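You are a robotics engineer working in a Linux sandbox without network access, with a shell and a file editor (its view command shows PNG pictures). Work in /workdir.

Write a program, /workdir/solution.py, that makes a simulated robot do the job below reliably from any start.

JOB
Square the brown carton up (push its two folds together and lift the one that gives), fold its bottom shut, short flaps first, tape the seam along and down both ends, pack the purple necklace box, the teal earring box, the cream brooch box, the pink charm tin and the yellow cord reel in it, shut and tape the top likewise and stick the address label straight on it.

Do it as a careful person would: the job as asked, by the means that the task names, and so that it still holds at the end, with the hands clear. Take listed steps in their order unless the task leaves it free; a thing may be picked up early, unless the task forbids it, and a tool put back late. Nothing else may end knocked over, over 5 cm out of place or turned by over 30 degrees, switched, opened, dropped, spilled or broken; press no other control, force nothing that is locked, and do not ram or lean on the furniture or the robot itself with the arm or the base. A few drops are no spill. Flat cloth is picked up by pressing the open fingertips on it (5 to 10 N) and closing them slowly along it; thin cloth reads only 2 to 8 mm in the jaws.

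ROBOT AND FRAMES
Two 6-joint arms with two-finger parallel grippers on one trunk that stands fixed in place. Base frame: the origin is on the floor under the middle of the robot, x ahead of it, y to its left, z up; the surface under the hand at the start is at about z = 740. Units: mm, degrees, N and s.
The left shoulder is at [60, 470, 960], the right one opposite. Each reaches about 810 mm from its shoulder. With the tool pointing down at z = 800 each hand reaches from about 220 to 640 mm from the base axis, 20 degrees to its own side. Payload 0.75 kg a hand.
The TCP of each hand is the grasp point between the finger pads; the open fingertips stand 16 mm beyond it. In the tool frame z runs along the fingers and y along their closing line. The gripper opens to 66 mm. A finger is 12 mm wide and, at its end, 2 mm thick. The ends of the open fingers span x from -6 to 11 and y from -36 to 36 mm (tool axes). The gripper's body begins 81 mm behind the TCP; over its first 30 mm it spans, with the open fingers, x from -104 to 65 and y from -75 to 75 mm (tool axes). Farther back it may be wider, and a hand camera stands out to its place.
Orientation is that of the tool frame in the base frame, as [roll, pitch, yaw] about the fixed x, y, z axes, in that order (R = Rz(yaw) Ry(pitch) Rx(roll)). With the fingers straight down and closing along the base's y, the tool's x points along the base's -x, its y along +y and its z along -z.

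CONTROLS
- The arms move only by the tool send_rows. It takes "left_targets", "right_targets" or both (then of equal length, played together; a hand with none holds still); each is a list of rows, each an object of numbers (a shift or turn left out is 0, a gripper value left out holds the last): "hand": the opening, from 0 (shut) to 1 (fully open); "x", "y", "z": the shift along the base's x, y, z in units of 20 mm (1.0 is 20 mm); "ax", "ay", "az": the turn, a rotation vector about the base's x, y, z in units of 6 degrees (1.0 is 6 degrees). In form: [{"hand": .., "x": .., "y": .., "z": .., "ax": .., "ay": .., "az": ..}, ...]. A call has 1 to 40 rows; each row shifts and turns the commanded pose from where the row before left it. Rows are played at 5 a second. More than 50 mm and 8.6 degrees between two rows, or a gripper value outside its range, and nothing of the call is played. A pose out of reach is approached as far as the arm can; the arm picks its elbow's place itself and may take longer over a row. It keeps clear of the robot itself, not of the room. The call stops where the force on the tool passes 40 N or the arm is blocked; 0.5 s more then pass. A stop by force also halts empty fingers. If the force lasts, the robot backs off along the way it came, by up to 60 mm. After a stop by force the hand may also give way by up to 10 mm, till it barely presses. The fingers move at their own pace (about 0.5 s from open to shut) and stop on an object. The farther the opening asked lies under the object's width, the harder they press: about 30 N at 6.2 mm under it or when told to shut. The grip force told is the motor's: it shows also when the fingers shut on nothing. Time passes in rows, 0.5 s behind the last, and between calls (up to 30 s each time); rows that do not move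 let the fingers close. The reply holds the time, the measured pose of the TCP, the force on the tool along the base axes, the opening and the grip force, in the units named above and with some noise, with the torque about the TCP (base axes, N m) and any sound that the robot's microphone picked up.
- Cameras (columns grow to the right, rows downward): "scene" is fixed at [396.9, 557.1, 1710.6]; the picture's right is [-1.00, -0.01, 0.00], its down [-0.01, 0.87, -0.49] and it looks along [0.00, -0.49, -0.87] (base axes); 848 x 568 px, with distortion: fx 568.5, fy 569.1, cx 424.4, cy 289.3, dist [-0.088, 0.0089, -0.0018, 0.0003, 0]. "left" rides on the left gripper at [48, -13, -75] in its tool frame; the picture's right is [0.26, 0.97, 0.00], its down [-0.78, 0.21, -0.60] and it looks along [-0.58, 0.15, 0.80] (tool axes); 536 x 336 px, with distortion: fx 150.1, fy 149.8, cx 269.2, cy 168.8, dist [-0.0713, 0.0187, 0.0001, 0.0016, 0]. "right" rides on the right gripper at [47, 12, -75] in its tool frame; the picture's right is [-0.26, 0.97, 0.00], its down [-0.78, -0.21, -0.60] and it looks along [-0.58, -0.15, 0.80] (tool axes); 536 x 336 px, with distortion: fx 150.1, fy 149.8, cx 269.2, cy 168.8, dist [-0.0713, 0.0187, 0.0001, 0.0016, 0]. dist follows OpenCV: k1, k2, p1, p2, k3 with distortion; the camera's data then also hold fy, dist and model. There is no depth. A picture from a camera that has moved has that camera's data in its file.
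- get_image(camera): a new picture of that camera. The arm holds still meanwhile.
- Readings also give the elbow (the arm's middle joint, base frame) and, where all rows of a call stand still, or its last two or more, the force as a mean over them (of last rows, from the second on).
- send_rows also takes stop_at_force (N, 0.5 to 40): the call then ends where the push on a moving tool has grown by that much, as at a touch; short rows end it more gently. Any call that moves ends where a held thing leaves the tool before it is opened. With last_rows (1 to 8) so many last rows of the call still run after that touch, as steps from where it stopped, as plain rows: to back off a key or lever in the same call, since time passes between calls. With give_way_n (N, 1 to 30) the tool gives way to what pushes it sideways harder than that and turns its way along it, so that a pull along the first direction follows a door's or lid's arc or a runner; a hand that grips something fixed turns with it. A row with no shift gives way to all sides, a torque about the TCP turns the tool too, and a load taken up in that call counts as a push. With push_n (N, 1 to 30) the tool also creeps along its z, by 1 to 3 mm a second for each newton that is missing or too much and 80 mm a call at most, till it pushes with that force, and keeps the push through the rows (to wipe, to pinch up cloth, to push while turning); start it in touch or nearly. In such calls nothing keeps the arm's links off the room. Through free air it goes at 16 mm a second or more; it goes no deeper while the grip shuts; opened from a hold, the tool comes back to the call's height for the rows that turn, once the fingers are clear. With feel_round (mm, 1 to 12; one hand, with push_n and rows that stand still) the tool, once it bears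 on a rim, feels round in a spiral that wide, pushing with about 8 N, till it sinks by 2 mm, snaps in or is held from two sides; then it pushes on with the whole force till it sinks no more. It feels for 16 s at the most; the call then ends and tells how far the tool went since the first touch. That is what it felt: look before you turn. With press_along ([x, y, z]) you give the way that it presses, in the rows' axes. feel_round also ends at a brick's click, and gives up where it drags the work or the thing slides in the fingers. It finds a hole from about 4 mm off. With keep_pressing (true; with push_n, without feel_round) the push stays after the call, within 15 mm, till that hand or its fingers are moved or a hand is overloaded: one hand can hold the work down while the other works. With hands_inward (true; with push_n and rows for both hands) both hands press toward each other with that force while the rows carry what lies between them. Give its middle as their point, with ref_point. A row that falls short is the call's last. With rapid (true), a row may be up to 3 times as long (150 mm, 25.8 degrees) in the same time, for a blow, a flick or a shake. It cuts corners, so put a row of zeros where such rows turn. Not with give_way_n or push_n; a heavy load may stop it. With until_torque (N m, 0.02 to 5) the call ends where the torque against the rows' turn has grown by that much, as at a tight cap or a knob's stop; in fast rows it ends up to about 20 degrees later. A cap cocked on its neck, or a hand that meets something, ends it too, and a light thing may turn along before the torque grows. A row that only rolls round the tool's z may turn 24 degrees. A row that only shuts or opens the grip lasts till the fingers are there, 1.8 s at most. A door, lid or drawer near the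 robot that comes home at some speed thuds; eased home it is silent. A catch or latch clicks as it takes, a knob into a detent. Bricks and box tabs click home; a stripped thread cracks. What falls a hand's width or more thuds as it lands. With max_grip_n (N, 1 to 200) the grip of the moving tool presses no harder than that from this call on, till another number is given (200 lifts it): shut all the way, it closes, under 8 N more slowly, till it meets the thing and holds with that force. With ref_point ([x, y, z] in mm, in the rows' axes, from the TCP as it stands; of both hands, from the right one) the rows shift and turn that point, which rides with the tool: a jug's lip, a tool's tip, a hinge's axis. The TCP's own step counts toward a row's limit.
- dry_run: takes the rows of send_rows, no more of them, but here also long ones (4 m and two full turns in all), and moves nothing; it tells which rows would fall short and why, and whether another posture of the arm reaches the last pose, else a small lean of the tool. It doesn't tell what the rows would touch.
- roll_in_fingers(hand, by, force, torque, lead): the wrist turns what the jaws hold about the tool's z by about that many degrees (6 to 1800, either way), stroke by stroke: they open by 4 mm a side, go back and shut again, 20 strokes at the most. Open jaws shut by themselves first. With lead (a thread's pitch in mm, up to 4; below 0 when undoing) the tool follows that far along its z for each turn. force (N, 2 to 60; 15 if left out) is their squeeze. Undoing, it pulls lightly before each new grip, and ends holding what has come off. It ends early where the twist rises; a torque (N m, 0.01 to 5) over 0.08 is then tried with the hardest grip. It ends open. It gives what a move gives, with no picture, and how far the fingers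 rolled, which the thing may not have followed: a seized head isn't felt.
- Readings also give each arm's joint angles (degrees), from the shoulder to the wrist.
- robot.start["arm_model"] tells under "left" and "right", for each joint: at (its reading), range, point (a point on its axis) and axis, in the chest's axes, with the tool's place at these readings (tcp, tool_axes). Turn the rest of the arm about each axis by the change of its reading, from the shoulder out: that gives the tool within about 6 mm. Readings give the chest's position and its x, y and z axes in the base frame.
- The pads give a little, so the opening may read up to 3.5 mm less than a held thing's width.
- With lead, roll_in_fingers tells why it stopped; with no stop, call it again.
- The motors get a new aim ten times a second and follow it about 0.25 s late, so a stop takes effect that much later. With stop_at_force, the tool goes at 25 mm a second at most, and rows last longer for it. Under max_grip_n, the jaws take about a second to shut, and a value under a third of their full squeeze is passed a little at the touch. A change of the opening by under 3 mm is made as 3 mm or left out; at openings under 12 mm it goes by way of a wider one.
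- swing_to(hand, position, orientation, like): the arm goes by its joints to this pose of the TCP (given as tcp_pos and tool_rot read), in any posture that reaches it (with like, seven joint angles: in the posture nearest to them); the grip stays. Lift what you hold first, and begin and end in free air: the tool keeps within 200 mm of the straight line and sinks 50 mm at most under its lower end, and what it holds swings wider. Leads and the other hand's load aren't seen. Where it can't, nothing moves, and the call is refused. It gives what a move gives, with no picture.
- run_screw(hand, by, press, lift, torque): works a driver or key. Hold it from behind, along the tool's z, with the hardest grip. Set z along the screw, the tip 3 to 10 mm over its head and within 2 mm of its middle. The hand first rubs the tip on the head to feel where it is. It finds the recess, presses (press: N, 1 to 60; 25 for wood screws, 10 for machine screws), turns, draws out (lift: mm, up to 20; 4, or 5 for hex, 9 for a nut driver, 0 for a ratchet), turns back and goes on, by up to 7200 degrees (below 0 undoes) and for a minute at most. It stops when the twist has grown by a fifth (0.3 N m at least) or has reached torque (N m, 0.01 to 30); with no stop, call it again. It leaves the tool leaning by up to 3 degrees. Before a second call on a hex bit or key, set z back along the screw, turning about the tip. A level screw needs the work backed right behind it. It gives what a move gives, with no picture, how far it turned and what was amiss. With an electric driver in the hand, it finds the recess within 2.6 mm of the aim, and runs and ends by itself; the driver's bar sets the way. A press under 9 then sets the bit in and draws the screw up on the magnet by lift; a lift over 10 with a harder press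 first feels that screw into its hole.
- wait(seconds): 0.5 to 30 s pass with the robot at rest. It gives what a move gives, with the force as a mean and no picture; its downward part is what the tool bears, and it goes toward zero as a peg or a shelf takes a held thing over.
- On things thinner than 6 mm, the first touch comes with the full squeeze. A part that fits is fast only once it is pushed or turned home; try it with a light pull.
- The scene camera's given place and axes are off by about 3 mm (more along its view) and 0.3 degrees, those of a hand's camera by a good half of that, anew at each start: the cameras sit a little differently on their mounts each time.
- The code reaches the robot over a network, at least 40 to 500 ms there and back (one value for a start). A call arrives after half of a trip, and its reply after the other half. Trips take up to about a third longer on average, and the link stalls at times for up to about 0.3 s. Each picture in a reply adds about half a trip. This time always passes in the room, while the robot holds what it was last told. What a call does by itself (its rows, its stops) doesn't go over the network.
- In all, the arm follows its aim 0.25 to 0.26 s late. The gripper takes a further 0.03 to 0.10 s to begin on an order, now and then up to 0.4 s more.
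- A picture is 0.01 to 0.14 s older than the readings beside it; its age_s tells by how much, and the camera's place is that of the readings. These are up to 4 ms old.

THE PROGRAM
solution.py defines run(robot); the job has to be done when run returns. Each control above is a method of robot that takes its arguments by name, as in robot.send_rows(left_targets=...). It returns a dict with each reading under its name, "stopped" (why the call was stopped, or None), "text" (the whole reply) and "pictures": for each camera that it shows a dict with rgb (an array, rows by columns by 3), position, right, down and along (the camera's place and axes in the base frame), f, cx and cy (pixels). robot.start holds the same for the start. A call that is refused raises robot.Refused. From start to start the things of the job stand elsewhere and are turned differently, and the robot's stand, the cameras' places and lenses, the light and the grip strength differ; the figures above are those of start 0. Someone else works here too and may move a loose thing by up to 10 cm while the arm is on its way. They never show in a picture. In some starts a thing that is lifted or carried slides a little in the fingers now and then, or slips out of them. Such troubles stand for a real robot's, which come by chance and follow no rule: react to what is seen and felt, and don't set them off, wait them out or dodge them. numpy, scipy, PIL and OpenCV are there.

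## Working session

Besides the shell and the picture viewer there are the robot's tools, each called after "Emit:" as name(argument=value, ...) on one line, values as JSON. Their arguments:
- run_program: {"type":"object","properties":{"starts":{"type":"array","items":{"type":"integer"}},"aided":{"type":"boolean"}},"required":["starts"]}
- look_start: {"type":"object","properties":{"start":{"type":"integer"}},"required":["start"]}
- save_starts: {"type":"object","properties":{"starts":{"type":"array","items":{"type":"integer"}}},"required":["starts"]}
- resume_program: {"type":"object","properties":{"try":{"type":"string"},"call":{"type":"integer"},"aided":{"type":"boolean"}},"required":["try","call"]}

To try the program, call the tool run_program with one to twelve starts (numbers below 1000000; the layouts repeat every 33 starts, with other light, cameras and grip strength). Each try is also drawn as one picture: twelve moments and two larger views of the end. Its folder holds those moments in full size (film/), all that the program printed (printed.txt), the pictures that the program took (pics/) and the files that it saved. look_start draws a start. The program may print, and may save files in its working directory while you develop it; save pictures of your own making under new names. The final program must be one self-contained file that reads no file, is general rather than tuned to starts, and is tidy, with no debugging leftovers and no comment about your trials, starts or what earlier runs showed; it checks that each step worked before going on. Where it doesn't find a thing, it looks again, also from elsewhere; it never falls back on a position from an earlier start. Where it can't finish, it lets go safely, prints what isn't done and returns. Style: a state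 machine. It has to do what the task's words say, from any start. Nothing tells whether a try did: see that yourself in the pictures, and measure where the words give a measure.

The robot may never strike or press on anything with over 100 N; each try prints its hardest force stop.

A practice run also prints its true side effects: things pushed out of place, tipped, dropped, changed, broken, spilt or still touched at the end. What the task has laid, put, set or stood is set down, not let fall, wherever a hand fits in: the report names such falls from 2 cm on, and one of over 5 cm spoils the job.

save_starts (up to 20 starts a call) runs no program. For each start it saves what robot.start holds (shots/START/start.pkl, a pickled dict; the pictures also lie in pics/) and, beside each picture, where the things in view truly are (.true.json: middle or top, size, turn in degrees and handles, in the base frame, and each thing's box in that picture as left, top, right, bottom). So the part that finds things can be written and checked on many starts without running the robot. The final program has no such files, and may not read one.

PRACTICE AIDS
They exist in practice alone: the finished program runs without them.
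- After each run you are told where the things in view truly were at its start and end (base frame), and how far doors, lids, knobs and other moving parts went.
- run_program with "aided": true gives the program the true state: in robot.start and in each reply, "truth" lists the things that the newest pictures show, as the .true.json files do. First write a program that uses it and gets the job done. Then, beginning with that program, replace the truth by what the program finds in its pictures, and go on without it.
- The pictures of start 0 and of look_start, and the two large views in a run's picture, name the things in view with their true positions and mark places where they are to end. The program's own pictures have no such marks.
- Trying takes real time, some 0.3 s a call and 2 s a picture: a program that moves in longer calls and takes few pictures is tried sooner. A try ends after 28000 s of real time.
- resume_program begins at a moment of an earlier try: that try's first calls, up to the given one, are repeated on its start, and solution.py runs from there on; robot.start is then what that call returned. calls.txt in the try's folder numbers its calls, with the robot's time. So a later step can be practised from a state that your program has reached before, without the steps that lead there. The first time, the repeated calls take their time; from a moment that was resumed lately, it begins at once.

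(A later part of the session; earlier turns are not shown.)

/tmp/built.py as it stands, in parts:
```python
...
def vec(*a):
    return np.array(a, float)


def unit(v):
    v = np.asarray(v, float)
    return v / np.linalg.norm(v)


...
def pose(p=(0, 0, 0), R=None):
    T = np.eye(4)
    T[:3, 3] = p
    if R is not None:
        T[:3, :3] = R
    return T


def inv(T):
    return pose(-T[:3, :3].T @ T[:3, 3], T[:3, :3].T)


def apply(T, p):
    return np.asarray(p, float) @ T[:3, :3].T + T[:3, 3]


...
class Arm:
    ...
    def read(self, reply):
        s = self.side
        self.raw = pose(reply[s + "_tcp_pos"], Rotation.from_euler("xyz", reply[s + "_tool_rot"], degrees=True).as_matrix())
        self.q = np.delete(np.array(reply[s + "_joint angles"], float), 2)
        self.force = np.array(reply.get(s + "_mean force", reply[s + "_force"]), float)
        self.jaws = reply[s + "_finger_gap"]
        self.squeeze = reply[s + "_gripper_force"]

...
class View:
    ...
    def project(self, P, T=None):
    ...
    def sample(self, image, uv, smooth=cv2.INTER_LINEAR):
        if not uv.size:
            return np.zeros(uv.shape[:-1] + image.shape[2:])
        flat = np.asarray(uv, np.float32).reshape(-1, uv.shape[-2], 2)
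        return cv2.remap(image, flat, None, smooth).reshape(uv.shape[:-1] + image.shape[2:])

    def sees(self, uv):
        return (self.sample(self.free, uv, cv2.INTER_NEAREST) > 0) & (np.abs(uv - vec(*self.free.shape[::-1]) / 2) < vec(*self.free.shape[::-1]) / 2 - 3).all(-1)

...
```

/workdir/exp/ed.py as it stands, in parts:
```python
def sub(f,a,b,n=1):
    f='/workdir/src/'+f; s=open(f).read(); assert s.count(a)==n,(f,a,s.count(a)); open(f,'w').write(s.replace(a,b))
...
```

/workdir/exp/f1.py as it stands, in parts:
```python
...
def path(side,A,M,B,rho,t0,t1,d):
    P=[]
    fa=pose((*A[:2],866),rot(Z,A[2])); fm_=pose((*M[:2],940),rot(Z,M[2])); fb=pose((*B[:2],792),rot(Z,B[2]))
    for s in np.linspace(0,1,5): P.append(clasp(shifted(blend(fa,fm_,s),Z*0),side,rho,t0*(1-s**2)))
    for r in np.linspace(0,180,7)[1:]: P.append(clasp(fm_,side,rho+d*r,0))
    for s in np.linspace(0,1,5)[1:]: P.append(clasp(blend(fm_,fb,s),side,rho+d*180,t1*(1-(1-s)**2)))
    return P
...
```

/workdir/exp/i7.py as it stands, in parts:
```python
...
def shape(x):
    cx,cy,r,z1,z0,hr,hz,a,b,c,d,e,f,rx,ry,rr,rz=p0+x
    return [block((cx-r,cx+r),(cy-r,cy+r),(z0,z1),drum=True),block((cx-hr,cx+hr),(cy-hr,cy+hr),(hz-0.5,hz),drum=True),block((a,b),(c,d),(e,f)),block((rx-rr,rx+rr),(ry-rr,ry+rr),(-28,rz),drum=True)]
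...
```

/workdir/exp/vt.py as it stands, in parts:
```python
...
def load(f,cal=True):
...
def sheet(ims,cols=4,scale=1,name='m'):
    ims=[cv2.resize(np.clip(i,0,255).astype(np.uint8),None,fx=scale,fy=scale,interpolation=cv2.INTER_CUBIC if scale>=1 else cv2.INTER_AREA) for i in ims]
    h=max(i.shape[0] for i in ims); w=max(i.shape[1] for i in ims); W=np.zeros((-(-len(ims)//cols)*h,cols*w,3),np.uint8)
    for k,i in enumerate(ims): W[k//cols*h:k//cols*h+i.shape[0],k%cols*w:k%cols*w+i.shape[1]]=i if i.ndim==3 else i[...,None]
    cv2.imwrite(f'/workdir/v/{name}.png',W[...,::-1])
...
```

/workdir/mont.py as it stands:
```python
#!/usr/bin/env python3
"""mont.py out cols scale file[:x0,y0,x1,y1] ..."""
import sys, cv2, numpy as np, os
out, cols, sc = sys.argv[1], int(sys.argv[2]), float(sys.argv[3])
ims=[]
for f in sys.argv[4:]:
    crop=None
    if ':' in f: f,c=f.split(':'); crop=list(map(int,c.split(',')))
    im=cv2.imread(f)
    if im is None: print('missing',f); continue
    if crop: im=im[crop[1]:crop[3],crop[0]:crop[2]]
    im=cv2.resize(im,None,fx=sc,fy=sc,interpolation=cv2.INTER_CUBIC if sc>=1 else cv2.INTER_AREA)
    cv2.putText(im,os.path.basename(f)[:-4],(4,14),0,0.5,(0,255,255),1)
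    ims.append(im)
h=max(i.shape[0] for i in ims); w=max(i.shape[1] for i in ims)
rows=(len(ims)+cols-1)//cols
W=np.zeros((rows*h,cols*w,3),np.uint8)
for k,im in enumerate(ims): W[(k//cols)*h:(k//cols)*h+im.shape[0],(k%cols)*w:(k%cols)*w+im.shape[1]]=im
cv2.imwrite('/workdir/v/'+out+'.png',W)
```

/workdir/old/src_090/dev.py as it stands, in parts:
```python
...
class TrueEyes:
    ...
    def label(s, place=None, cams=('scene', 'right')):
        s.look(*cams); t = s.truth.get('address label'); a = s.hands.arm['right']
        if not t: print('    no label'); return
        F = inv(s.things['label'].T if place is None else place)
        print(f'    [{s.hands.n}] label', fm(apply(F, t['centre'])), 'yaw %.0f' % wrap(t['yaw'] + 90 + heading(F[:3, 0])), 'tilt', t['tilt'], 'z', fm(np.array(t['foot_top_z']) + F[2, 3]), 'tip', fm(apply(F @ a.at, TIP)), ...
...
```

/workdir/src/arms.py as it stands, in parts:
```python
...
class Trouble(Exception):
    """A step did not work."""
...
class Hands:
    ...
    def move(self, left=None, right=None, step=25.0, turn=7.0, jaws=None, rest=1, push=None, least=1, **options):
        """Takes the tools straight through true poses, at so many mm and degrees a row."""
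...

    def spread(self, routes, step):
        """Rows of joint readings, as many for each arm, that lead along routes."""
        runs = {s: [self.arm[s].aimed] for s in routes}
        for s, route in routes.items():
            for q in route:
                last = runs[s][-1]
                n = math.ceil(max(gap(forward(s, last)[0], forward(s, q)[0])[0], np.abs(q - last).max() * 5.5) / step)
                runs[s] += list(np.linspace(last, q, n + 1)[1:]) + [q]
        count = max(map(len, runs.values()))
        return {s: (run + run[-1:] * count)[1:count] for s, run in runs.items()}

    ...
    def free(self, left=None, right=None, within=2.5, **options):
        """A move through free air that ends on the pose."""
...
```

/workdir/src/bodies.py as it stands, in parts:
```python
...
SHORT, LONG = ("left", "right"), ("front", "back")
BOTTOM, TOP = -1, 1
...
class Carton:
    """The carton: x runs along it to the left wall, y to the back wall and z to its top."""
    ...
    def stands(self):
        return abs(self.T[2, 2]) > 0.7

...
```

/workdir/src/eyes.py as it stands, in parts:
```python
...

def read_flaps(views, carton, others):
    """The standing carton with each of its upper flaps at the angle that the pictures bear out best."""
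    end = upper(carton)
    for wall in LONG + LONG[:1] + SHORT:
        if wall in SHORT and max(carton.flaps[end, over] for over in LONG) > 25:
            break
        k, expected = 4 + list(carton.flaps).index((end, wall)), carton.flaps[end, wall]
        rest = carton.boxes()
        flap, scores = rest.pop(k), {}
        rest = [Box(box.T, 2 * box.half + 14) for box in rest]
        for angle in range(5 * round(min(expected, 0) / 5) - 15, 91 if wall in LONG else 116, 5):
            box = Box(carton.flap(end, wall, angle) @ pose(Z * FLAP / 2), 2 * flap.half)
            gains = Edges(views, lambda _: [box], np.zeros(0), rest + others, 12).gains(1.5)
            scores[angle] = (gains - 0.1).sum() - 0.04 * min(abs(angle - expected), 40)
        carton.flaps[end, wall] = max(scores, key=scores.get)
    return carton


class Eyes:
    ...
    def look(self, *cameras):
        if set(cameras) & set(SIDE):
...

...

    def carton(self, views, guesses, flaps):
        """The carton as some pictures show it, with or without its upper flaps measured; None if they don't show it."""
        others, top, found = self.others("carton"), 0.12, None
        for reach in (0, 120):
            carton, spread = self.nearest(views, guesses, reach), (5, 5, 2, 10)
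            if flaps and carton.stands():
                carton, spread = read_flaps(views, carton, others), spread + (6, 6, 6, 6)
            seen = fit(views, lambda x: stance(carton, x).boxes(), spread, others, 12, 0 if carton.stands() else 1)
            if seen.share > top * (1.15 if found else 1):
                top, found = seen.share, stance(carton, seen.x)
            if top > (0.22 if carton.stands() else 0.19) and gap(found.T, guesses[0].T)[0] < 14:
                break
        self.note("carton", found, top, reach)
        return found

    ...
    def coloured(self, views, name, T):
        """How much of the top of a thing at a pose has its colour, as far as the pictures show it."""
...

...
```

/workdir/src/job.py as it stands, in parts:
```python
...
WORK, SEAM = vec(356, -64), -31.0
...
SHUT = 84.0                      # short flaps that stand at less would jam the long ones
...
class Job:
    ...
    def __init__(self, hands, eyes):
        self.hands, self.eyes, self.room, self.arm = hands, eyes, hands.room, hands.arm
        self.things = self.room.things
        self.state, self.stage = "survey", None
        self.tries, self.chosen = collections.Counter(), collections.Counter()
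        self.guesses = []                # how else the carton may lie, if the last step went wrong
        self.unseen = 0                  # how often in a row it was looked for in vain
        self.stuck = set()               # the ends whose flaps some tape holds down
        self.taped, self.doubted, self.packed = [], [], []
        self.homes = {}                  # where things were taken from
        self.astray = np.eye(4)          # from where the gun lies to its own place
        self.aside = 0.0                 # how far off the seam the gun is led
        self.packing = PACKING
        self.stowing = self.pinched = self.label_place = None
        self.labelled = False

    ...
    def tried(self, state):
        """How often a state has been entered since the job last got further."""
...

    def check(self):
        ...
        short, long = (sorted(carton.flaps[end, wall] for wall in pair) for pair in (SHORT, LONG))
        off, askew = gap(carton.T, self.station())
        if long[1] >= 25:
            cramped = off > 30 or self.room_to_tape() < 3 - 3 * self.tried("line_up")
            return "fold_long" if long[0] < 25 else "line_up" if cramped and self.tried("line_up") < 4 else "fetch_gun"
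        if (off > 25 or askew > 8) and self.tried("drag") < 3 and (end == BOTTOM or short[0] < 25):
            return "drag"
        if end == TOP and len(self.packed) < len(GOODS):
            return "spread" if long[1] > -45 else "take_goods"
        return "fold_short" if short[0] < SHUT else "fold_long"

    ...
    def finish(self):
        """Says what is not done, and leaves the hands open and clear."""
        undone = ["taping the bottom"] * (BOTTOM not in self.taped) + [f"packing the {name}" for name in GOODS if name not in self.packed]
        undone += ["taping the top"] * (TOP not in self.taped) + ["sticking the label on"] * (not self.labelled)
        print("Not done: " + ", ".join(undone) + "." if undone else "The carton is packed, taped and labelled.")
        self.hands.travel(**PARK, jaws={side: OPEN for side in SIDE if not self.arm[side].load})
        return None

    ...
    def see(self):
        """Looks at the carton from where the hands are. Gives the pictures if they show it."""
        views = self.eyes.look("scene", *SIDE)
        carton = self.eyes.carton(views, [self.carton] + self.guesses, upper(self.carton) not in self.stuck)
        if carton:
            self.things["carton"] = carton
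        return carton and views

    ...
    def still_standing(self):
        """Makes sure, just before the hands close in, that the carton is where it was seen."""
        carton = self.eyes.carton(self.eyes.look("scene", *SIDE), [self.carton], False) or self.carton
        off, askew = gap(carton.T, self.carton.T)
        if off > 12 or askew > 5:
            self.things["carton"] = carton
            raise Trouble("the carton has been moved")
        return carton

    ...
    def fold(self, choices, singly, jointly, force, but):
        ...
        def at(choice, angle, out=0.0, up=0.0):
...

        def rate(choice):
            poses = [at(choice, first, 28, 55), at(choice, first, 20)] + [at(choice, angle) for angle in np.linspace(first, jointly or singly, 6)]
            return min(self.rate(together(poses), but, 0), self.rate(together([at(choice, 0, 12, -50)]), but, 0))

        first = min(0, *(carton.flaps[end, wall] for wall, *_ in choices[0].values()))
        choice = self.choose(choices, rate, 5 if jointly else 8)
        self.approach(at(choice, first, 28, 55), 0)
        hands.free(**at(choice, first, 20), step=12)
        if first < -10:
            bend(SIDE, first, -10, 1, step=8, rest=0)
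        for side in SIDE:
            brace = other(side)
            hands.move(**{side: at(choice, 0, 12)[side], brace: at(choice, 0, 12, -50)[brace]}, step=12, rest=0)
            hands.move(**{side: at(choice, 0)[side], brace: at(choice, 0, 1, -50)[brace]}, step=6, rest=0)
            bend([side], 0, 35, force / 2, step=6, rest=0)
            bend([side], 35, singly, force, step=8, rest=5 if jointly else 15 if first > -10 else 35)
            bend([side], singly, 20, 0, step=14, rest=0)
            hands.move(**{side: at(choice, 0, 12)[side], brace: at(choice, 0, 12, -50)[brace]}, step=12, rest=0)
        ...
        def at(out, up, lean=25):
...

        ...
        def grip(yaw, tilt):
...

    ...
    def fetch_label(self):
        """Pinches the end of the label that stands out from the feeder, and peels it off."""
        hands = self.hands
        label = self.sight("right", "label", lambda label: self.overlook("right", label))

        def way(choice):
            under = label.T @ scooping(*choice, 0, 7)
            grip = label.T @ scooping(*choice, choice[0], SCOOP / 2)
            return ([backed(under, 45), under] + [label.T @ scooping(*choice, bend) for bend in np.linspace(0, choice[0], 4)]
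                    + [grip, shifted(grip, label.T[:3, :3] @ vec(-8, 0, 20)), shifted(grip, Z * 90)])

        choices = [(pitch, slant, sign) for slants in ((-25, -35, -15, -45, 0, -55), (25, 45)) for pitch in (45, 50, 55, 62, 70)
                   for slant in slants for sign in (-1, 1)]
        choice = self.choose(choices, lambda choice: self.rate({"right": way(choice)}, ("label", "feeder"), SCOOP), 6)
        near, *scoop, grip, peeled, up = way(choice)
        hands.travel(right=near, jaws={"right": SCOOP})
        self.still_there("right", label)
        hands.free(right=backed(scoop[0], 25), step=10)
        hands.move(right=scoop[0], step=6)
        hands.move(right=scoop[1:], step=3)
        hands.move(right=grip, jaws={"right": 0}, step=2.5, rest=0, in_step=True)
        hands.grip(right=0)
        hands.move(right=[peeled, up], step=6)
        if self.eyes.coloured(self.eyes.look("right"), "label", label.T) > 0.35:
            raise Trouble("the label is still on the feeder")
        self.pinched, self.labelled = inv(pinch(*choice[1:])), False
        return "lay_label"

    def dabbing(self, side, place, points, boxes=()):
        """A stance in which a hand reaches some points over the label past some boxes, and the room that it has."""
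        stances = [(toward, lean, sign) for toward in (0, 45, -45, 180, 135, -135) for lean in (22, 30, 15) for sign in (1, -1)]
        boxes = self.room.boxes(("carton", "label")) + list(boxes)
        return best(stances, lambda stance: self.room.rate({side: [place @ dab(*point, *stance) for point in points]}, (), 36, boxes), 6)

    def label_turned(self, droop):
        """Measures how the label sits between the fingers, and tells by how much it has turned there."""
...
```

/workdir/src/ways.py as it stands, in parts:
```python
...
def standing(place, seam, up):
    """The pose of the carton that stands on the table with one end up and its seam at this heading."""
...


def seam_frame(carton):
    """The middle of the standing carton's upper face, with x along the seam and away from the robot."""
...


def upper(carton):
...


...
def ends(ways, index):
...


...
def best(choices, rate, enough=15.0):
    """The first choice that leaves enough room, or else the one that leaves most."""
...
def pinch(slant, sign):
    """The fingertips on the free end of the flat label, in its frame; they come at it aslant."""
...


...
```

View /workdir/v/m.png

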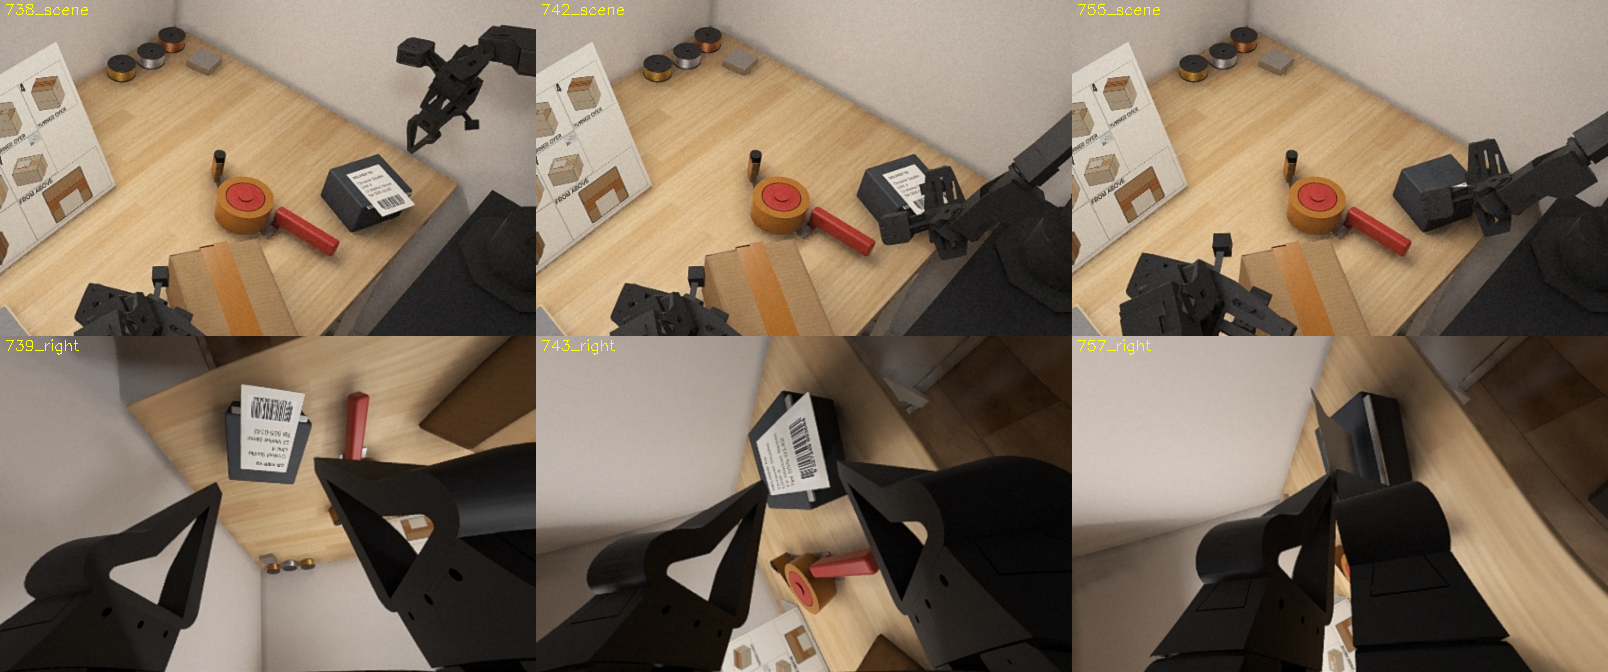

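```bash
cd /workdir; P=runs/116_start70/pics; python3 mont.py m 3 1.05 $P/409_scene.png:170,90,706,426 $P/410_left.png $P/411_right.png; cat src/edges.py; sed -n 60,176p src/bodies.py
```

```text
from sight import *

# ---------------------------------------------------------------- fitting shapes to pictures

Fit = collections.namedtuple("Fit", "x score share")
STEPS = np.arange(-16, 17)


class Edges:
    """The edges of a shape that some pictures show, and how they move in them with the unknowns of the shape and the cameras."""

    def __init__(self, views, shape, x, others, spacing, places=None):
        boxes = shape(x)
        units = [unit_edges(tuple(np.round(2 * box.half / spacing).astype(int)), box.drum) for box in boxes]
        variants = [x] + [x + d for d in np.eye(len(x)) / 100]
        clouds = [np.vstack([apply(box.T, rows[:, 0] * box.half) for box, rows in zip(shape(y), units)]) for y in variants]
        seats = np.array([places(y) if places else [view.T for view in views] for y in variants])
        way, *faces = np.vstack([rows[:, 1:] @ box.T[:3, :3].T for box, rows in zip(boxes, units)]).transpose(1, 0, 2)
        P, self.sights, slopes, scales = clouds[0], [], [np.zeros((0, len(x)))], [np.zeros(0)]
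        for view, seat in zip(views, seats.swapaxes(0, 1)):
            eye = seat[0, :3, 3]
            far = np.linalg.norm(P - eye, axis=1)
            first, second = (((eye - P) * face).sum(1) > 0 for face in faces)
            shown = (first != second) | first & ((faces[0] * faces[1]).sum(1) < 0.5)
            shown &= view.sees(view.project(P, seat[0])) & (np.abs((way * (P - eye)).sum(1)) < 0.95 * far)
            for box in boxes + list(others):
                shown[shown] = ~box.hides(eye, P[shown])
            if shown.any():
                uv, *moved = (view.project(cloud[shown], T) for cloud, T in zip(clouds, seat))
                normal = (view.project(P[shown] + way[shown] / 10, seat[0]) - uv) @ [[0, 1], [-1, 0]]
                normal /= np.linalg.norm(normal, axis=1, keepdims=True) + 1e-9
                self.sights.append((view, uv, normal))
                slopes.append(((np.reshape(moved, (-1,) + uv.shape) - uv) * normal).sum(-1).T * 100)
                scales.append(view.f[0] / far[shown])
        self.slopes = np.vstack(slopes)
        self.slack = np.hypot(0.7, 0.8 * np.concatenate(scales))

    def strengths(self, step):
        """How strong an edge lies at each of some steps across each point, from 0 to 1."""
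        out, done = [np.zeros((0, len(STEPS)))], 0
        for view, uv, normal in self.sights:
            stride = step[done:done + len(uv), None, None]
            line = uv[:, None] + normal[:, None] * stride * STEPS[:, None]
            across, along = normal[:, None] * np.maximum(stride / 2, 0.75), normal[:, None] @ [[0, 1], [-1, 0]]
            a, b = (sum(view.sample(view.soft, line + across * sign + along * k) for k in (-2, 0, 2)) / 3 for sign in (1, -1))
            change = (a - b) / ((a + b).mean(1, keepdims=True) / 2 + 12)
            out.append(np.sqrt(3 * change.var(-1) + change.mean(-1) ** 2) * view.sees(line))
            done += len(uv)
        change = np.vstack(out)
        return change / (change + 0.12)

    def crests(self):
        """Where the pictures have edges near each point, in units of its slack, and how strong they are."""
        strength = self.strengths(self.slack / 2)
        before, here, after = strength[:, :-2], strength[:, 1:-1], strength[:, 2:]
        shift = (after - before) / (2 * np.maximum(2 * here - before - after, 1e-6))
        return (STEPS[1:-1] + np.clip(shift, -0.5, 0.5)) / 2, np.where((here > before) & (here >= after) & (np.minimum(before, after) > 0), here, 0)

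    def gains(self, loose=1.0):
        """For each point, how much better than by chance it lies on an edge."""
        offs, heights = self.crests()
        on, *beside = ((heights * np.exp(-0.5 * ((offs - by) / loose) ** 2)).max(1) for by in (0, -6, -4, 4, 6))
        return on - np.mean(beside, axis=0)


def polish(views, shape, x, stiffness, others, spacing, places=None):
    """Draws a shape onto the edges that lie near it, while a stiffness holds its unknowns toward nought."""
    for loose in (1.8, 1.0):
        edges = Edges(views, shape, x, others, spacing, places)
        offs, heights = edges.crests()
        slopes, move = edges.slopes / edges.slack[:, None], 0 * x
        for _ in range(6):
            off = offs - (slopes @ move)[:, None]
            near = heights * np.exp(-0.5 * (off / loose) ** 2)
            pick = np.arange(len(off)), near.argmax(1)
            weighted = slopes * near[pick][:, None]
            move += np.linalg.solve(weighted.T @ slopes + stiffness, weighted.T @ off[pick] - stiffness @ (x + move))
        x = x + move
    return x


def fit(views, shape, spread, others=(), spacing=12.0, rounds=3):
    """Finds the unknowns, each within its spread of nought, that lay a shape's edges on those in the pictures."""
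    spread = np.asarray(spread, float)
    x, rng = np.zeros(len(spread)), np.random.default_rng(0)
    for reach in (spread / 15 ** (k / rounds) for k in range(rounds)):
        edges = Edges(views, shape, x, others, spacing)
        if len(edges.slack) < 6:
            return Fit(x, 0.0, 0.0)
        step = np.maximum(np.abs(edges.slopes) @ reach / 14, 0.6)
        table = cv2.GaussianBlur(cv2.dilate(edges.strengths(step), np.ones((1, 1 + 2 * (len(x) > 3)))), (5, 1), 1.0)
        tries = np.vstack([0 * x, rng.uniform(-reach, reach, (min(12 ** len(x), 6000), len(x)))])
        cells = np.clip(np.rint(tries @ edges.slopes.T / step).astype(int) - STEPS[0], 0, len(STEPS) - 1)
        x = x + tries[table[np.arange(len(step)), cells].sum(1).argmax()]
    x = polish(views, shape, x, np.diag(4 / spread ** 2), others, spacing)
    gains = Edges(views, lambda _: shape(x), x[:0], others, spacing).gains()
    return Fit(x, gains.sum(), gains.sum() / (len(gains) + 10))


def slid(T, x):
    """A pose slid over the table and turned about the upright through its own middle."""
    return pose(T[:3, 3] + [x[0], x[1], 0], rot(Z, x[2]) @ T[:3, :3])
        ways = (P - eye) @ self.T[:3, :3] + 1e-9
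        enter, leave = np.sort([(-half - origin) / ways, (half - origin) / ways], axis=0)
        if self.drum:
            square = (ways[:, :2] ** 2).sum(1)
            middle = -(ways[:, :2] @ origin[:2]) / square
            chord = np.sqrt(np.maximum(middle ** 2 - (origin[:2] @ origin[:2] - half[0] ** 2) / square, 0))
            enter[:, 0], leave[:, 0] = middle - chord, middle + chord
        return np.maximum(enter.max(1), 0) < np.minimum(leave.min(1), 1)


def block(x, y, z, T=np.eye(4), name="", drum=False):
    """A box between limits along the axes of a frame."""
    limits = np.array([x, y, z], float)
    return Box(T @ pose(limits.mean(1)), limits[:, 1] - limits[:, 0], name, drum)


def beam(a, b, width):
    return Box(pose((a + b) / 2, aim(b - a, x=vec(0.1, 0.2, 1))), (width, width, np.linalg.norm(b - a)), drum=True)


class Thing:
    """A rigid thing: its pose, and its parts in its own frame."""

    def __init__(self, name, T, parts=None):
        self.name, self.T, self.parts = name, T, parts or SHAPES[name]

    def boxes(self, T=None):
        return [part.moved(self.T if T is None else T, self.name) for part in self.parts]


ROLLER, ROLLER_RADIUS = vec(141.5, -50, 0), 11.5
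SHAPES = {
    "necklace box": [Box(np.eye(4), (125, 50, 28))],
    "earring box": [Box(np.eye(4), (52, 46, 32))],
    "brooch box": [Box(np.eye(4), (56, 50, 30))],
    "charm tin": [Box(np.eye(4), (48, 48, 35), drum=True)],
    "cord reel": [Box(np.eye(4), (46, 46, 36), drum=True)],
    "board": [Box(np.eye(4), (190, 300, 11))],
    "gun": [block((-152, -23), (-27.5, -6.5), (-14, 14)), block((-17, 90), (-44.5, 62.5), (-24, 24), drum=True),
            block((129.8, 153.2), (-62.2, -38.8), (-27, 26), drum=True), block((-1.5, 74.5), (-29, 47), (24, 24.6), drum=True),
            block((85, 140), (-52, -22), (-29, 25)), block((-40, 90), (-30, 26), (-29, -25))],
    "feeder": [block((-33, 85), (-60, 60), (-75, -1))],
    "label": [Box(np.eye(4), (114, 76, 0.2))],
    "easel": [block((0, 297), (-210, 210), (-4, 0), pose(R=rot(Y, -62))), block((20, 200), (-205, 205), (0, 30))],
    "table": [block((0, 800), (-600, 600), (-30, 0))],
    "side wall": [block((-700, 800), (-900, -610), (-140, 1000))],
    "odds and ends": [block((555, 800), (-600, 600), (0, 110))],
}
GOODS = tuple(SHAPES)[:5]


class Carton:
    """The carton: x runs along it to the left wall, y to the back wall and z to its top."""

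    name = "carton"

    def __init__(self, T, corner=2.0, flaps=None):
        self.T, self.corner = T, corner
        self.flaps = dict(flaps or {(end, wall): 0.0 for end in (BOTTOM, TOP) for wall in WALLS})

    def copy(self, T=None, corner=None):
        return Carton(self.T if T is None else T, self.corner if corner is None else corner, self.flaps)

    def stands(self):
        return abs(self.T[2, 2]) > 0.7

    def settled(self):
        """The same carton, resting on the table."""
        out = self.copy()
        if not self.stands():
            down = self.wall(self.facing(-Z))[:3, 1]
            out.T = pose(self.T[:3, 3], from_rotvec(np.degrees(np.cross(down, -Z))) @ self.T[:3, :3])
        out.T = shifted(out.T, Z * (TABLE - min(box.T[2, 3] - np.abs(box.T[2, :3]) @ box.half for box in out.boxes())))
        return out

    @staticmethod
    def span(wall):
        return (LENGTH, HEIGHT) if wall in LONG else (WIDTH, HEIGHT - 2 * CARD)

    def wall(self, wall):
        """The middle of a wall: y points out of the carton and z to its top."""
        across = vec(-cosd(self.corner), sind(self.corner), 0)
        sign = 1 if wall in ("left", "back") else -1
        out, middle = (Y, across * WIDTH / 2) if wall in LONG else (np.cross(across, Z), X * LENGTH / 2)
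        return self.T @ pose(sign * (middle + out * CARD / 2), aim(Z, y=sign * out))

    def facing(self, way, among=WALLS):
        """The wall whose outside looks most nearly that way."""
        return max(among, key=lambda wall: self.wall(wall)[:3, 1] @ way)

    def flap(self, end, wall, angle=None):
        """The middle of a flap's crease: y points out of its outer face and z to its free edge."""
        angle = self.flaps[end, wall] if angle is None else angle
        return self.wall(wall) @ pose(end * Z * self.span(wall)[1] / 2, aim(end * Z, y=Y) @ rot(X, angle))

    def boxes(self):
        out = [Box(self.wall(w), (self.span(w)[0], CARD, self.span(w)[1]), f"carton {w} wall") for w in WALLS]
        return out + [Box(self.flap(e, w) @ pose(Z * FLAP / 2), (self.span(w)[0] - 2 * CARD, CARD, FLAP),
                          f"carton {w} {'top' if e == TOP else 'bottom'} flap") for e, w in self.flaps]


FINGER_SLICES = [[z] + [np.interp(z, (-72, -36, 16), size) for size in ((-27, -27, -4), (23, 23, 9), (5, 3, 0), (26, 24, 2))]
                 for z in (16, 10, 3, -4, -12, -22, -36, -48, -60, -72)]
FINGER = np.array([[x, y, z] for z, x0, x1, y0, y1 in FINGER_SLICES for x in (x0, x1) for y in (y0, y1)])
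PALM = [block((-35, 25), (-75, 75), (-108, -72)), block((40, 60), (-23, 23), (-88, -65)),
        block((-40, 28), (-32, 32), (-165, -108)), block((-25, 25), (-35, 35), (-222, -165)),
        block((-21, 21), (-22, 22), (-33, 0), pose((-82.5, 0, -102), rot(Y, 25))), block((-75, -35), (-22, 22), (-140, -105))]
PALM_POINTS = np.vstack([box.frame(16) for box in PALM])


def fingers(opening):
    return np.vstack([(FINGER + [0, opening / 2, 0]) * [1, s, 1] for s in (1, -1)])


def finger_boxes(opening):
    return [block((x0, x1), sorted((s * opening / 2, s * (opening / 2 + thick))), z)
            for s in (1, -1) for x0, x1, thick, z in ((-27, 23, 25, (-72, -20)), (-17, 17, 14, (-20, 0)), (-9, 12, 7, (0, 16)))]
```

View /workdir/v/m.png

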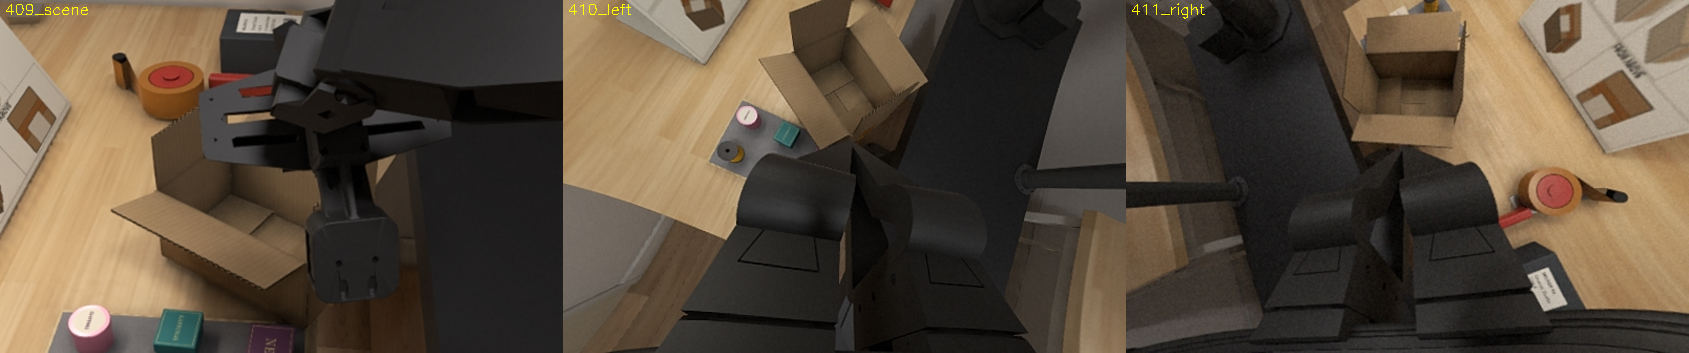

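```bash
cd /workdir; cp solution.py old/solution_116.py; cat > solution.py <<'E'
import sys; sys.path[:0]=['/workdir/src','/workdir/exp']
from dev import *
def run(robot):
    r=robot.start
    R=Rotation.from_euler('xyz',r['right_tool_rot'],degrees=True).as_matrix(); d=R[:,1]*-np.sign(R[2,1])*2.3/20
    def show(r,k):
        t=[t for t in robot.get_image(camera='right').get('truth',[]) if t['name']=='address label']
        print(k,r['right_tcp_pos'],r['right_force'],r['right_torque'],r['right_finger_gap'],r['right_gripper_force'],r.get('stopped'),[(x['centre'],x.get('tilt'),x.get('foot_top_z')) for x in t])
    print(r['right_joint angles']); show(r,0); robot.get_image(camera='scene')
    for k in range(1,11):
        show(robot.send_rows(right_targets=[dict(x=d[0],y=d[1],z=d[2],hand=46/66*(1-k/10))]),k)
    robot.get_image(camera='scene')
E
```

```text
(no output)
```

Emit:
resume_program(try="116_start85", call=716, aided=true)

```text
start 85: the program ran to its end; ended at 1403 s after 23 calls; force stops 0; side effects: order label is still touched; picture: runs/117_start85/film.png
truly, at the start (base frame, mm): brown carton middle [390.0, 26.0, 742.0], turned -84.0 degrees; purple necklace box middle [587.0, 228.0, 765.0], turned 169.0 degrees; brown carton inside top [345.0, 21.0, 818.0], turned -84.0 degrees; teal earring box middle [648.0, 321.0, 767.0], turned 169.0 degrees; cream brooch box middle [555.0, 333.0, 766.0], turned 169.0 degrees; pink charm tin middle [661.0, 420.0, 768.0], turned 172.0 degrees; yellow cord reel middle [568.0, 432.0, 769.0], turned 172.0 degrees; address label middle [335.0, -468.0, 815.0], turned -112.0 degrees; brown carton back bottom flap middle [318.0, -133.0, 751.0], turned to 0.0 degrees (shut 90.0,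 open 0.0); brown carton back wall middle [406.0, -123.0, 751.0], turned to 178.0 degrees (shut 90.0, open 0.0); brown carton front bottom flap middle [301.0, 16.0, 742.0], turned to 0.0 degrees (shut 90.0, open 0.0); brown carton left bottom flap middle [302.0, 51.0, 748.0], turned to 0.0 degrees (shut 90.0, open 0.0); brown carton back top flap middle [495.0, -114.0, 751.0], turned to 0.0 degrees (shut 90.0, open 0.0); brown carton left wall middle [386.0, 60.0, 748.0], turned to 2.0 degrees (shut 90.0, open 0.0); grey project board middle [601.0, 332.0, 745.0], turned 172.0 degrees; brown carton front top flap middle [478.0, 35.0, 742.0], turned to 0.0 degrees (shut 90.0, open 0.0)
truly, at the end (base frame, mm): brown carton middle [325.0, -121.0, 792.0], turned 146.0 degrees; purple necklace box middle [390.0, -68.0, 760.0], turned 58.0 degrees; brown carton inside top [368.0, -57.0, 748.0], turned 146.0 degrees; teal earring box middle [358.0, -11.0, 762.0], turned -122.0 degrees; cream brooch box middle [324.0, -66.0, 761.0], turned -125.0 degrees; pink charm tin middle [382.0, -31.0, 793.0], turned -163.0 degrees; yellow cord reel middle [348.0, -77.0, 793.0], turned -166.0 degrees; address label middle [344.0, -473.0, 831.0], turned -113.0 degrees; label feeder middle [359.0, -478.0, 777.0], turned -112.0 degrees; red tape gun middle [478.0, -300.0, 769.0], turned 3.0 degrees; brown carton right top flap middle [305.0, -13.0, 836.0], turned to 95.3 degrees (shut 90.0, open 0.0); brown carton back top flap middle [384.0, -22.0, 843.0], turned to 90.4 degrees (shut 90.0, open 0.0); brown carton right wall middle [272.0, 7.0, 792.0], turned to 87.5 degrees (shut 90.0, open 0.0); brown carton back wall middle [405.0, 10.0, 792.0], turned to 92.5 degrees (shut 90.0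, open 0.0); brown carton front top flap middle [346.0, -89.0, 843.0], turned to 90.3 degrees (shut 90.0, open 0.0); brown carton left wall middle [458.0, -117.0, 792.0], turned to 87.5 degrees (shut 90.0, open 0.0)
truly, parts that move: brown carton back bottom flap turns from 90 (shut) to 0 (open) degrees: 0 at the start, -1.1 to 90.5 on the way, 90 at the end; brown carton back wall turns from 90 (shut) to 0 (open) degrees: 178 at the start, 45 to 178 on the way, 92.5 at the end; brown carton front bottom flap turns from 90 (shut) to 0 (open) degrees: 0 at the start, -0.3 to 90.5 on the way, 90 at the end; brown carton left bottom flap turns from 90 (shut) to 0 (open) degrees: 0 at the start, 0 to 160.4 on the way, 89.7 at the end; brown carton back top flap turns from 90 (shut) to 0 (open) degrees: 0 at the start, -116.3 to 90.5 on the way, 90.4 at the end; brown carton left wall turns from 90 (shut) to 0 (open) degrees: 2 at the start, 2 to 135 on the way, 87.5 at the end; brown carton front top flap turns from 90 (shut) to 0 (open) degrees: 0 at the start, -114.2 to 90.4 on the way, 90.3 at the end; brown carton left top flap turns from 90 (shut) to 0 (open) degrees: 0 at the start, 0 to 156.4 on the way, 93.3 at the end
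[41.5, 7.3, 0.0, 146.7, -62.8, 57.7, 36.7]
0 [314.0, -445.7, 850.4] [-2.8, -1.3, -10.3] [0.34, 0.08, -0.02] 50.0 0.0 None [([338.0, -470.0, 828.0], 0, [815.0, 840.0])]
1 [313.7, -444.9, 850.3] [-1.8, -3.4, -6.6] [0.26, 0.1, 0.09] 41.0 0.1 None [([341.0, -471.0, 830.0], 0, [815.0, 846.0])]
2 [313.7, -444.1, 850.4] [-0.9, -3.7, -3.9] [0.32, 0.06, 0.21] 37.0 0.2 None [([343.0, -471.0, 832.0], 0, [815.0, 848.0])]
3 [313.4, -441.7, 850.5] [2.0, 0.1, -3.8] [0.27, 0.11, 0.14] 32.0 0.1 None [([344.0, -472.0, 833.0], 0, [815.0, 850.0])]
4 [313.2, -441.1, 850.4] [3.0, 1.5, 0.2] [-0.32, -0.04, -0.04] 28.0 0.1 None [([346.0, -473.0, 834.0], 0, [815.0, 852.0])]
5 [312.5, -440.3, 850.1] [-0.8, -1.8, 5.1] [-0.28, -0.04, -0.09] 23.1 0.1 None [([347.0, -474.0, 834.0], 0, [815.0, 853.0])]
6 [312.6, -437.8, 849.7] [4.3, 2.9, 6.3] [-0.33, -0.04, -0.21] 18.1 0.2 None [([347.0, -475.0, 835.0], 0, [815.0, 854.0])]
7 [310.7, -437.3, 848.7] [5.4, 2.5, 6.5] [-0.36, -0.06, -0.03] 14.1 0.1 None [([347.0, -474.0, 835.0], 0, [815.0, 854.0])]
8 [308.9, -436.7, 846.6] [1.3, -0.2, 5.3] [-0.03, 0.03, 0.09] 10.1 0.1 None [([346.0, -474.0, 834.0], 0, [815.0, 854.0])]
9 [304.7, -434.4, 842.9] [-0.2, -1.0, -0.1] [-0.09, -0.07, 0.08] 5.3 0.1 stopped in row 1 (right hand): the held thing left the tool; the commanded pose is now the measured one [([344.0, -472.0, 831.0], 5, [815.0, 846.0])]
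10 [304.0, -434.0, 842.6] [-0.6, -1.7, 4.2] [-0.21, 0.02, -0.12] 0.3 21.8 None [([344.0, -473.0, 831.0], 7, [815.0, 848.0])]
```

```bash
cd /workdir/src; cat > /tmp/e.py <<'E'
from ed import *
sub('job.py','''        hands.move(right=grip, jaws={"right": 0}, step=2.5, rest=0, in_step=True)
        hands.grip(right=0)
        hands.move(right=[peeled, up], step=6)
        if self.eyes.coloured(self.eyes.look("right"), "label", label.T) > 0.35:
            raise Trouble("the label is still on the feeder")
        self.pinched, self.labelled = inv(pinch(*choice[1:])), False
        return "lay_label"
''','''        self.pinched, self.labelled = inv(pinch(*choice[1:])), False
        hands.persist(right=grip, jaws={"right": 0}, step=2.5, rest=0, in_step=True)
        hands.persist(jaws={"right": 0}, rest=3)
        hands.persist(right=peeled, step=6, rest=0)
        hands.persist(right=up, step=6)
        if self.eyes.coloured(self.eyes.look("right"), "label", label.T) > 0.35:
            self.pinched = None
            raise Trouble("the label is still on the feeder")
        return "lay_label"
''')
sub('arms.py','''    def spread(self, routes, step):''','''    def persist(self, **options):
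        """A move that is taken up once more if the robot stops at a jerk."""
        try:
            self.move(**options)
        except Trouble:
            self.move(**options)

    def spread(self, routes, step):''')
sub('eyes.py','''def read_flaps(views, carton, others):
    """The standing carton with each of its upper flaps at the angle that the pictures bear out best."""''','''def read_flaps(views, carton, others, folded):
    """The standing carton with each upper flap at the angle that the pictures bear out best; only folded ones can lean in."""''')
sub('eyes.py','''91 if wall in LONG else 116, 5):''','''16 if (end, wall) not in folded else 91 if wall in LONG else 116, 5):''')
sub('eyes.py','''    def carton(self, views, guesses, flaps):
        """The carton as some pictures show it, with or without its upper flaps measured; None if they don't show it."""''','''    def carton(self, views, guesses, folded=None):
        """The carton as some pictures show it, None if they don't; told which flaps have been folded, it measures the upper ones."""''')
sub('eyes.py','''            if flaps and carton.stands():
                carton, spread = read_flaps(views, carton, others), spread''','''            if folded is not None and carton.stands():
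                carton, spread = read_flaps(views, carton, others, folded), spread''')
sub('job.py','''[self.carton] + self.guesses, upper(self.carton) not in self.stuck)''','''[self.carton] + self.guesses, None if upper(self.carton) in self.stuck else self.folded)''')
sub('job.py','''[self.carton], False) or self.carton''','''[self.carton]) or self.carton''')
sub('job.py','''        self.stuck = set()  ''','''        self.folded = set()              # the flaps that the hands have begun to bend in
        self.stuck = set()  ''')
sub('job.py','''        hands.free(**at(choice, first, 20), step=12)
''','''        hands.free(**at(choice, first, 20), step=12)
        self.folded |= {(end, wall) for wall, *_ in choice.values()}
''')
sub('job.py','''            return "spread" if long[1] > -45 else "take_goods"
        return "fold_short" if short[0] < SHUT else "fold_long"''','''            return "spread" if long[1] > -45 and self.tried("spread") < 2 else "take_goods"
        return "fold_short" if short[0] < (SHUT if self.tried("fold_short") < 4 else 45) else "fold_long"''')
E
PYTHONPATH=../exp python3 /tmp/e.py; grep -n "long\[1\] >= 25\|max(long) >= 25" job.py; cat ../exp/tails.py; cat ../exp/tops.py; sed -n 1,60p sight.py
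```

```text
92:        if long[1] >= 25:
105:        if max(long) >= 25 or end == BOTTOM and min(short) >= SHUT:
from vt import *
ims=[]
for run in sys.argv[1:]:
    fs=sorted(glob.glob(f'/workdir/runs/{run}/0*.pkl')); st=[os.path.basename(f)[6:-4] for f in fs]
    k1=st.index('flip')-3; k2=st.index('stand_upright'); k3=st.index('fetch_label')-3
    for lo,hi in ((k1,k2+6),(k3,len(fs))):
      V=[load(f,False) for f in fs[lo:hi]]
      for wall in SHORT:
        c=[]
        for v in V:
            if not any(k.startswith('brown') for k in v.truth): continue
            t=carton_true(v.truth,v.d['things']['carton']); W=v.d['G']@t.wall(wall); e=v.T[:3,3]-W[:3,3]; 
            P=apply(W,np.dstack([*np.meshgrid(np.arange(-80,80,1.),np.arange(60,-60,-1.)),np.full((120,160),2.)])[...,[0,2,1]]); uv=v.project(P)
            c.append((v.sees(uv).mean()**3*(unit(e)@W[:3,1])*v.f[0]/np.linalg.norm(e),v.name,v.sample(v.rgb,uv)))
        for q,n,im in sorted(c,key=lambda a:-a[0])[:2]:
            im=np.ascontiguousarray(im*120/im.mean()); cv2.putText(im,f'{run[-2:]} {wall[0]} {n[:5]} {q:.2f}',(2,10),0,0.35,(255,255,255)); ims.append(im)
sheet(ims,8,1.2)
from vt import *
ims=[]
for d in sorted(sum((glob.glob(f'/workdir/runs/{r}_start*') for r in sys.argv[1:]),[])):
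    fs=sorted(glob.glob(f'{d}/0*s_*.pkl')); st=[os.path.basename(f)[6:-4] for f in fs]
    if 'smooth_label' not in st: continue
    for k in (st.index('flip')-1,len(fs)-1):
        v=load(fs[k],False); S=seam_frame(v.d['things']['carton'])
        P=apply(S,np.dstack([*np.meshgrid(np.arange(-125,125,1.6),np.arange(88,-88,-1.6)),np.zeros((110,157))])); im=v.sample(v.rgb,v.project(P))
        im=np.ascontiguousarray(im*130/im.mean()); cv2.putText(im,d.split('start')[1],(2,10),0,0.35,(255,255,255)); ims.append(im)
sheet(ims,10,1)
from ways import *

# ---------------------------------------------------------------- pictures


def nudge(v):
    """The small motion given by three shifts and three turns."""
    return pose(v[:3], from_rotvec(v[3:]))


def own_fingers(opening):
    """Clouds of points that fill the fingers with their holders, as the hand's own camera sees them."""
    holder = block((-27, 27), (8, 42), (-72, -44)).frame(100)
    return [(P + [0, opening / 2, 0]) * [1, s, 1] for s in (1, -1) for P in (FINGER, holder)] + [PALM[0].frame(100)]


class View:
    """One picture with its lens, its place and the pixels that the robot hides."""

    def __init__(self, camera, picture, arms, error):
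        self.camera = camera
        self.rgb = np.asarray(picture["rgb"], np.float32)
        self.f, self.c = vec(picture["f"], picture.get("fy", picture["f"])), vec(picture["cx"], picture["cy"]) - 0.5
        self.dist = np.array(picture.get("dist", np.zeros(5)), float)
        u, _, vt = np.linalg.svd(np.column_stack([picture["right"], picture["down"], picture["along"]]))
        self.T = self.told = pose(picture["position"], u @ vt)
        self.soft = cv2.GaussianBlur(self.rgb, (0, 0), 0.7)
        self.log = np.log(self.soft + 12)
        self.free = np.ones(self.rgb.shape[:2], np.uint8)
        if camera in SIDE:
            arm = arms[camera]
            self.q, self.seat = arm.q.copy(), inv(forward(camera, arm.q)[0]) @ self.told
            self.hide([apply(arm.raw, P) for P in own_fingers(arm.jaws)], 6)
        self.T = arms["left"].stand @ self.place(arms[camera].offsets if camera in SIDE else None, error)
        self.hide([box.frame(200) for side, arm in arms.items() if side != camera for box in body(arm, arm.q, False)], 8)

    def place(self, offsets, error):
        """Where the camera was, given what the joints misread and how the camera sits off its mount."""
        return (forward(self.camera, self.q + offsets)[0] @ self.seat if self.camera in SIDE else self.told) @ nudge(error)

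    def project(self, P, T=None):
        Q = apply(inv(self.T if T is None else T), P)
        z = np.maximum(Q[..., 2], np.hypot(Q[..., 0], Q[..., 1]) / 4 + 1e-6)
        x, y = Q[..., 0] / z, Q[..., 1] / z
        k1, k2, p1, p2, k3 = self.dist
        r = np.minimum(x * x + y * y, 5.0)
        g = 1 + r * (k1 + r * (k2 + r * k3))
        return np.stack([x * g + 2 * p1 * x * y + p2 * (r + 2 * x * x), y * g + p1 * (r + 2 * y * y) + 2 * p2 * x * y], -1) * self.f + self.c

    def hide(self, clouds, margin):
        for P in clouds:
            if (apply(inv(self.T), P)[:, 2] > 0).any():
                hull = cv2.convexHull(np.round(self.project(P)).astype(np.int32))
                cv2.fillConvexPoly(self.free, hull, 0)
                cv2.polylines(self.free, [hull], True, 0, 2 * margin)

    def sample(self, image, uv, smooth=cv2.INTER_LINEAR):
        if not uv.size:
            return np.zeros(uv.shape[:-1] + image.shape[2:])
        flat = np.asarray(uv, np.float32).reshape(-1, uv.shape[-2], 2)
```

```bash
cd /workdir/exp; cat > ends.py <<'E'
"""tops and end walls from the pictures of built-file runs: ends.py RUN"""
from vt import *
class V(View):
    def __init__(s,f):
        p=json.load(open(f[:-4]+'.json')); s.rgb=cv2.imread(f)[...,::-1].astype(np.float32)
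        s.f,s.c,s.dist=vec(p['f'],p['fy']),vec(p['cx'],p['cy'])-0.5,np.array(p['dist'],float)
        u,_,vt=np.linalg.svd(np.column_stack([p['right'],p['down'],p['along']])); s.T=pose(p['position'],u@vt); s.free=np.ones(s.rgb.shape[:2],np.uint8); s.name=os.path.basename(f)[:5]
ims=[]
for d in sorted(sum((glob.glob(f'/workdir/runs/{r}*') for r in sys.argv[1:]),[])):
    if 'Not done' in open(d+'/printed.txt').read(): continue
    fs=sorted(glob.glob(d+'/pics/*.png'),key=lambda f:int(os.path.basename(f).split('_')[0])); vs=[V(f) for f in fs[-31:]]
    c=Carton(standing(WORK+(3,9),SEAM-2,TOP),90); S=seam_frame(c)
    def cut(v,W,P,axis):
        uv=v.project(P); e=v.T[:3,3]-W[:3,3]; im=v.sample(v.rgb,uv); brown=((im[...,0]>1.25*im[...,2])|(im.min(-1)>150))&v.sees(uv)
        return brown.mean()**3*(unit(e)@W[:3,axis])*v.f[0]/np.linalg.norm(e),v.name,im
    P=apply(S,np.dstack([*np.meshgrid(np.arange(-140,140,1.25),np.arange(100,-100,-1.25)),np.zeros((160,224))]))
    out=[max((cut(v,S,P,2) for v in vs[-3:]),key=lambda a:a[0])]
    for wall in SHORT:
        W=c.wall(wall); P=apply(W,np.dstack([*np.meshgrid(np.arange(-112,112,1.),np.arange(80,-80,-1.)),np.full((160,224),2.)])[...,[0,2,1]])
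        out.append(max((cut(v,W,P,1) for v in vs),key=lambda a:a[0]))
    for q,n,im in out:
        im=np.ascontiguousarray(im*120/im.mean()); cv2.putText(im,f'{d.split("start")[1]} {n}',(2,10),0,0.35,(255,255,255)); ims.append(im)
sheet(ims,6,1.1)
E
python3 ends.py 116
```

```text
(no output)
```

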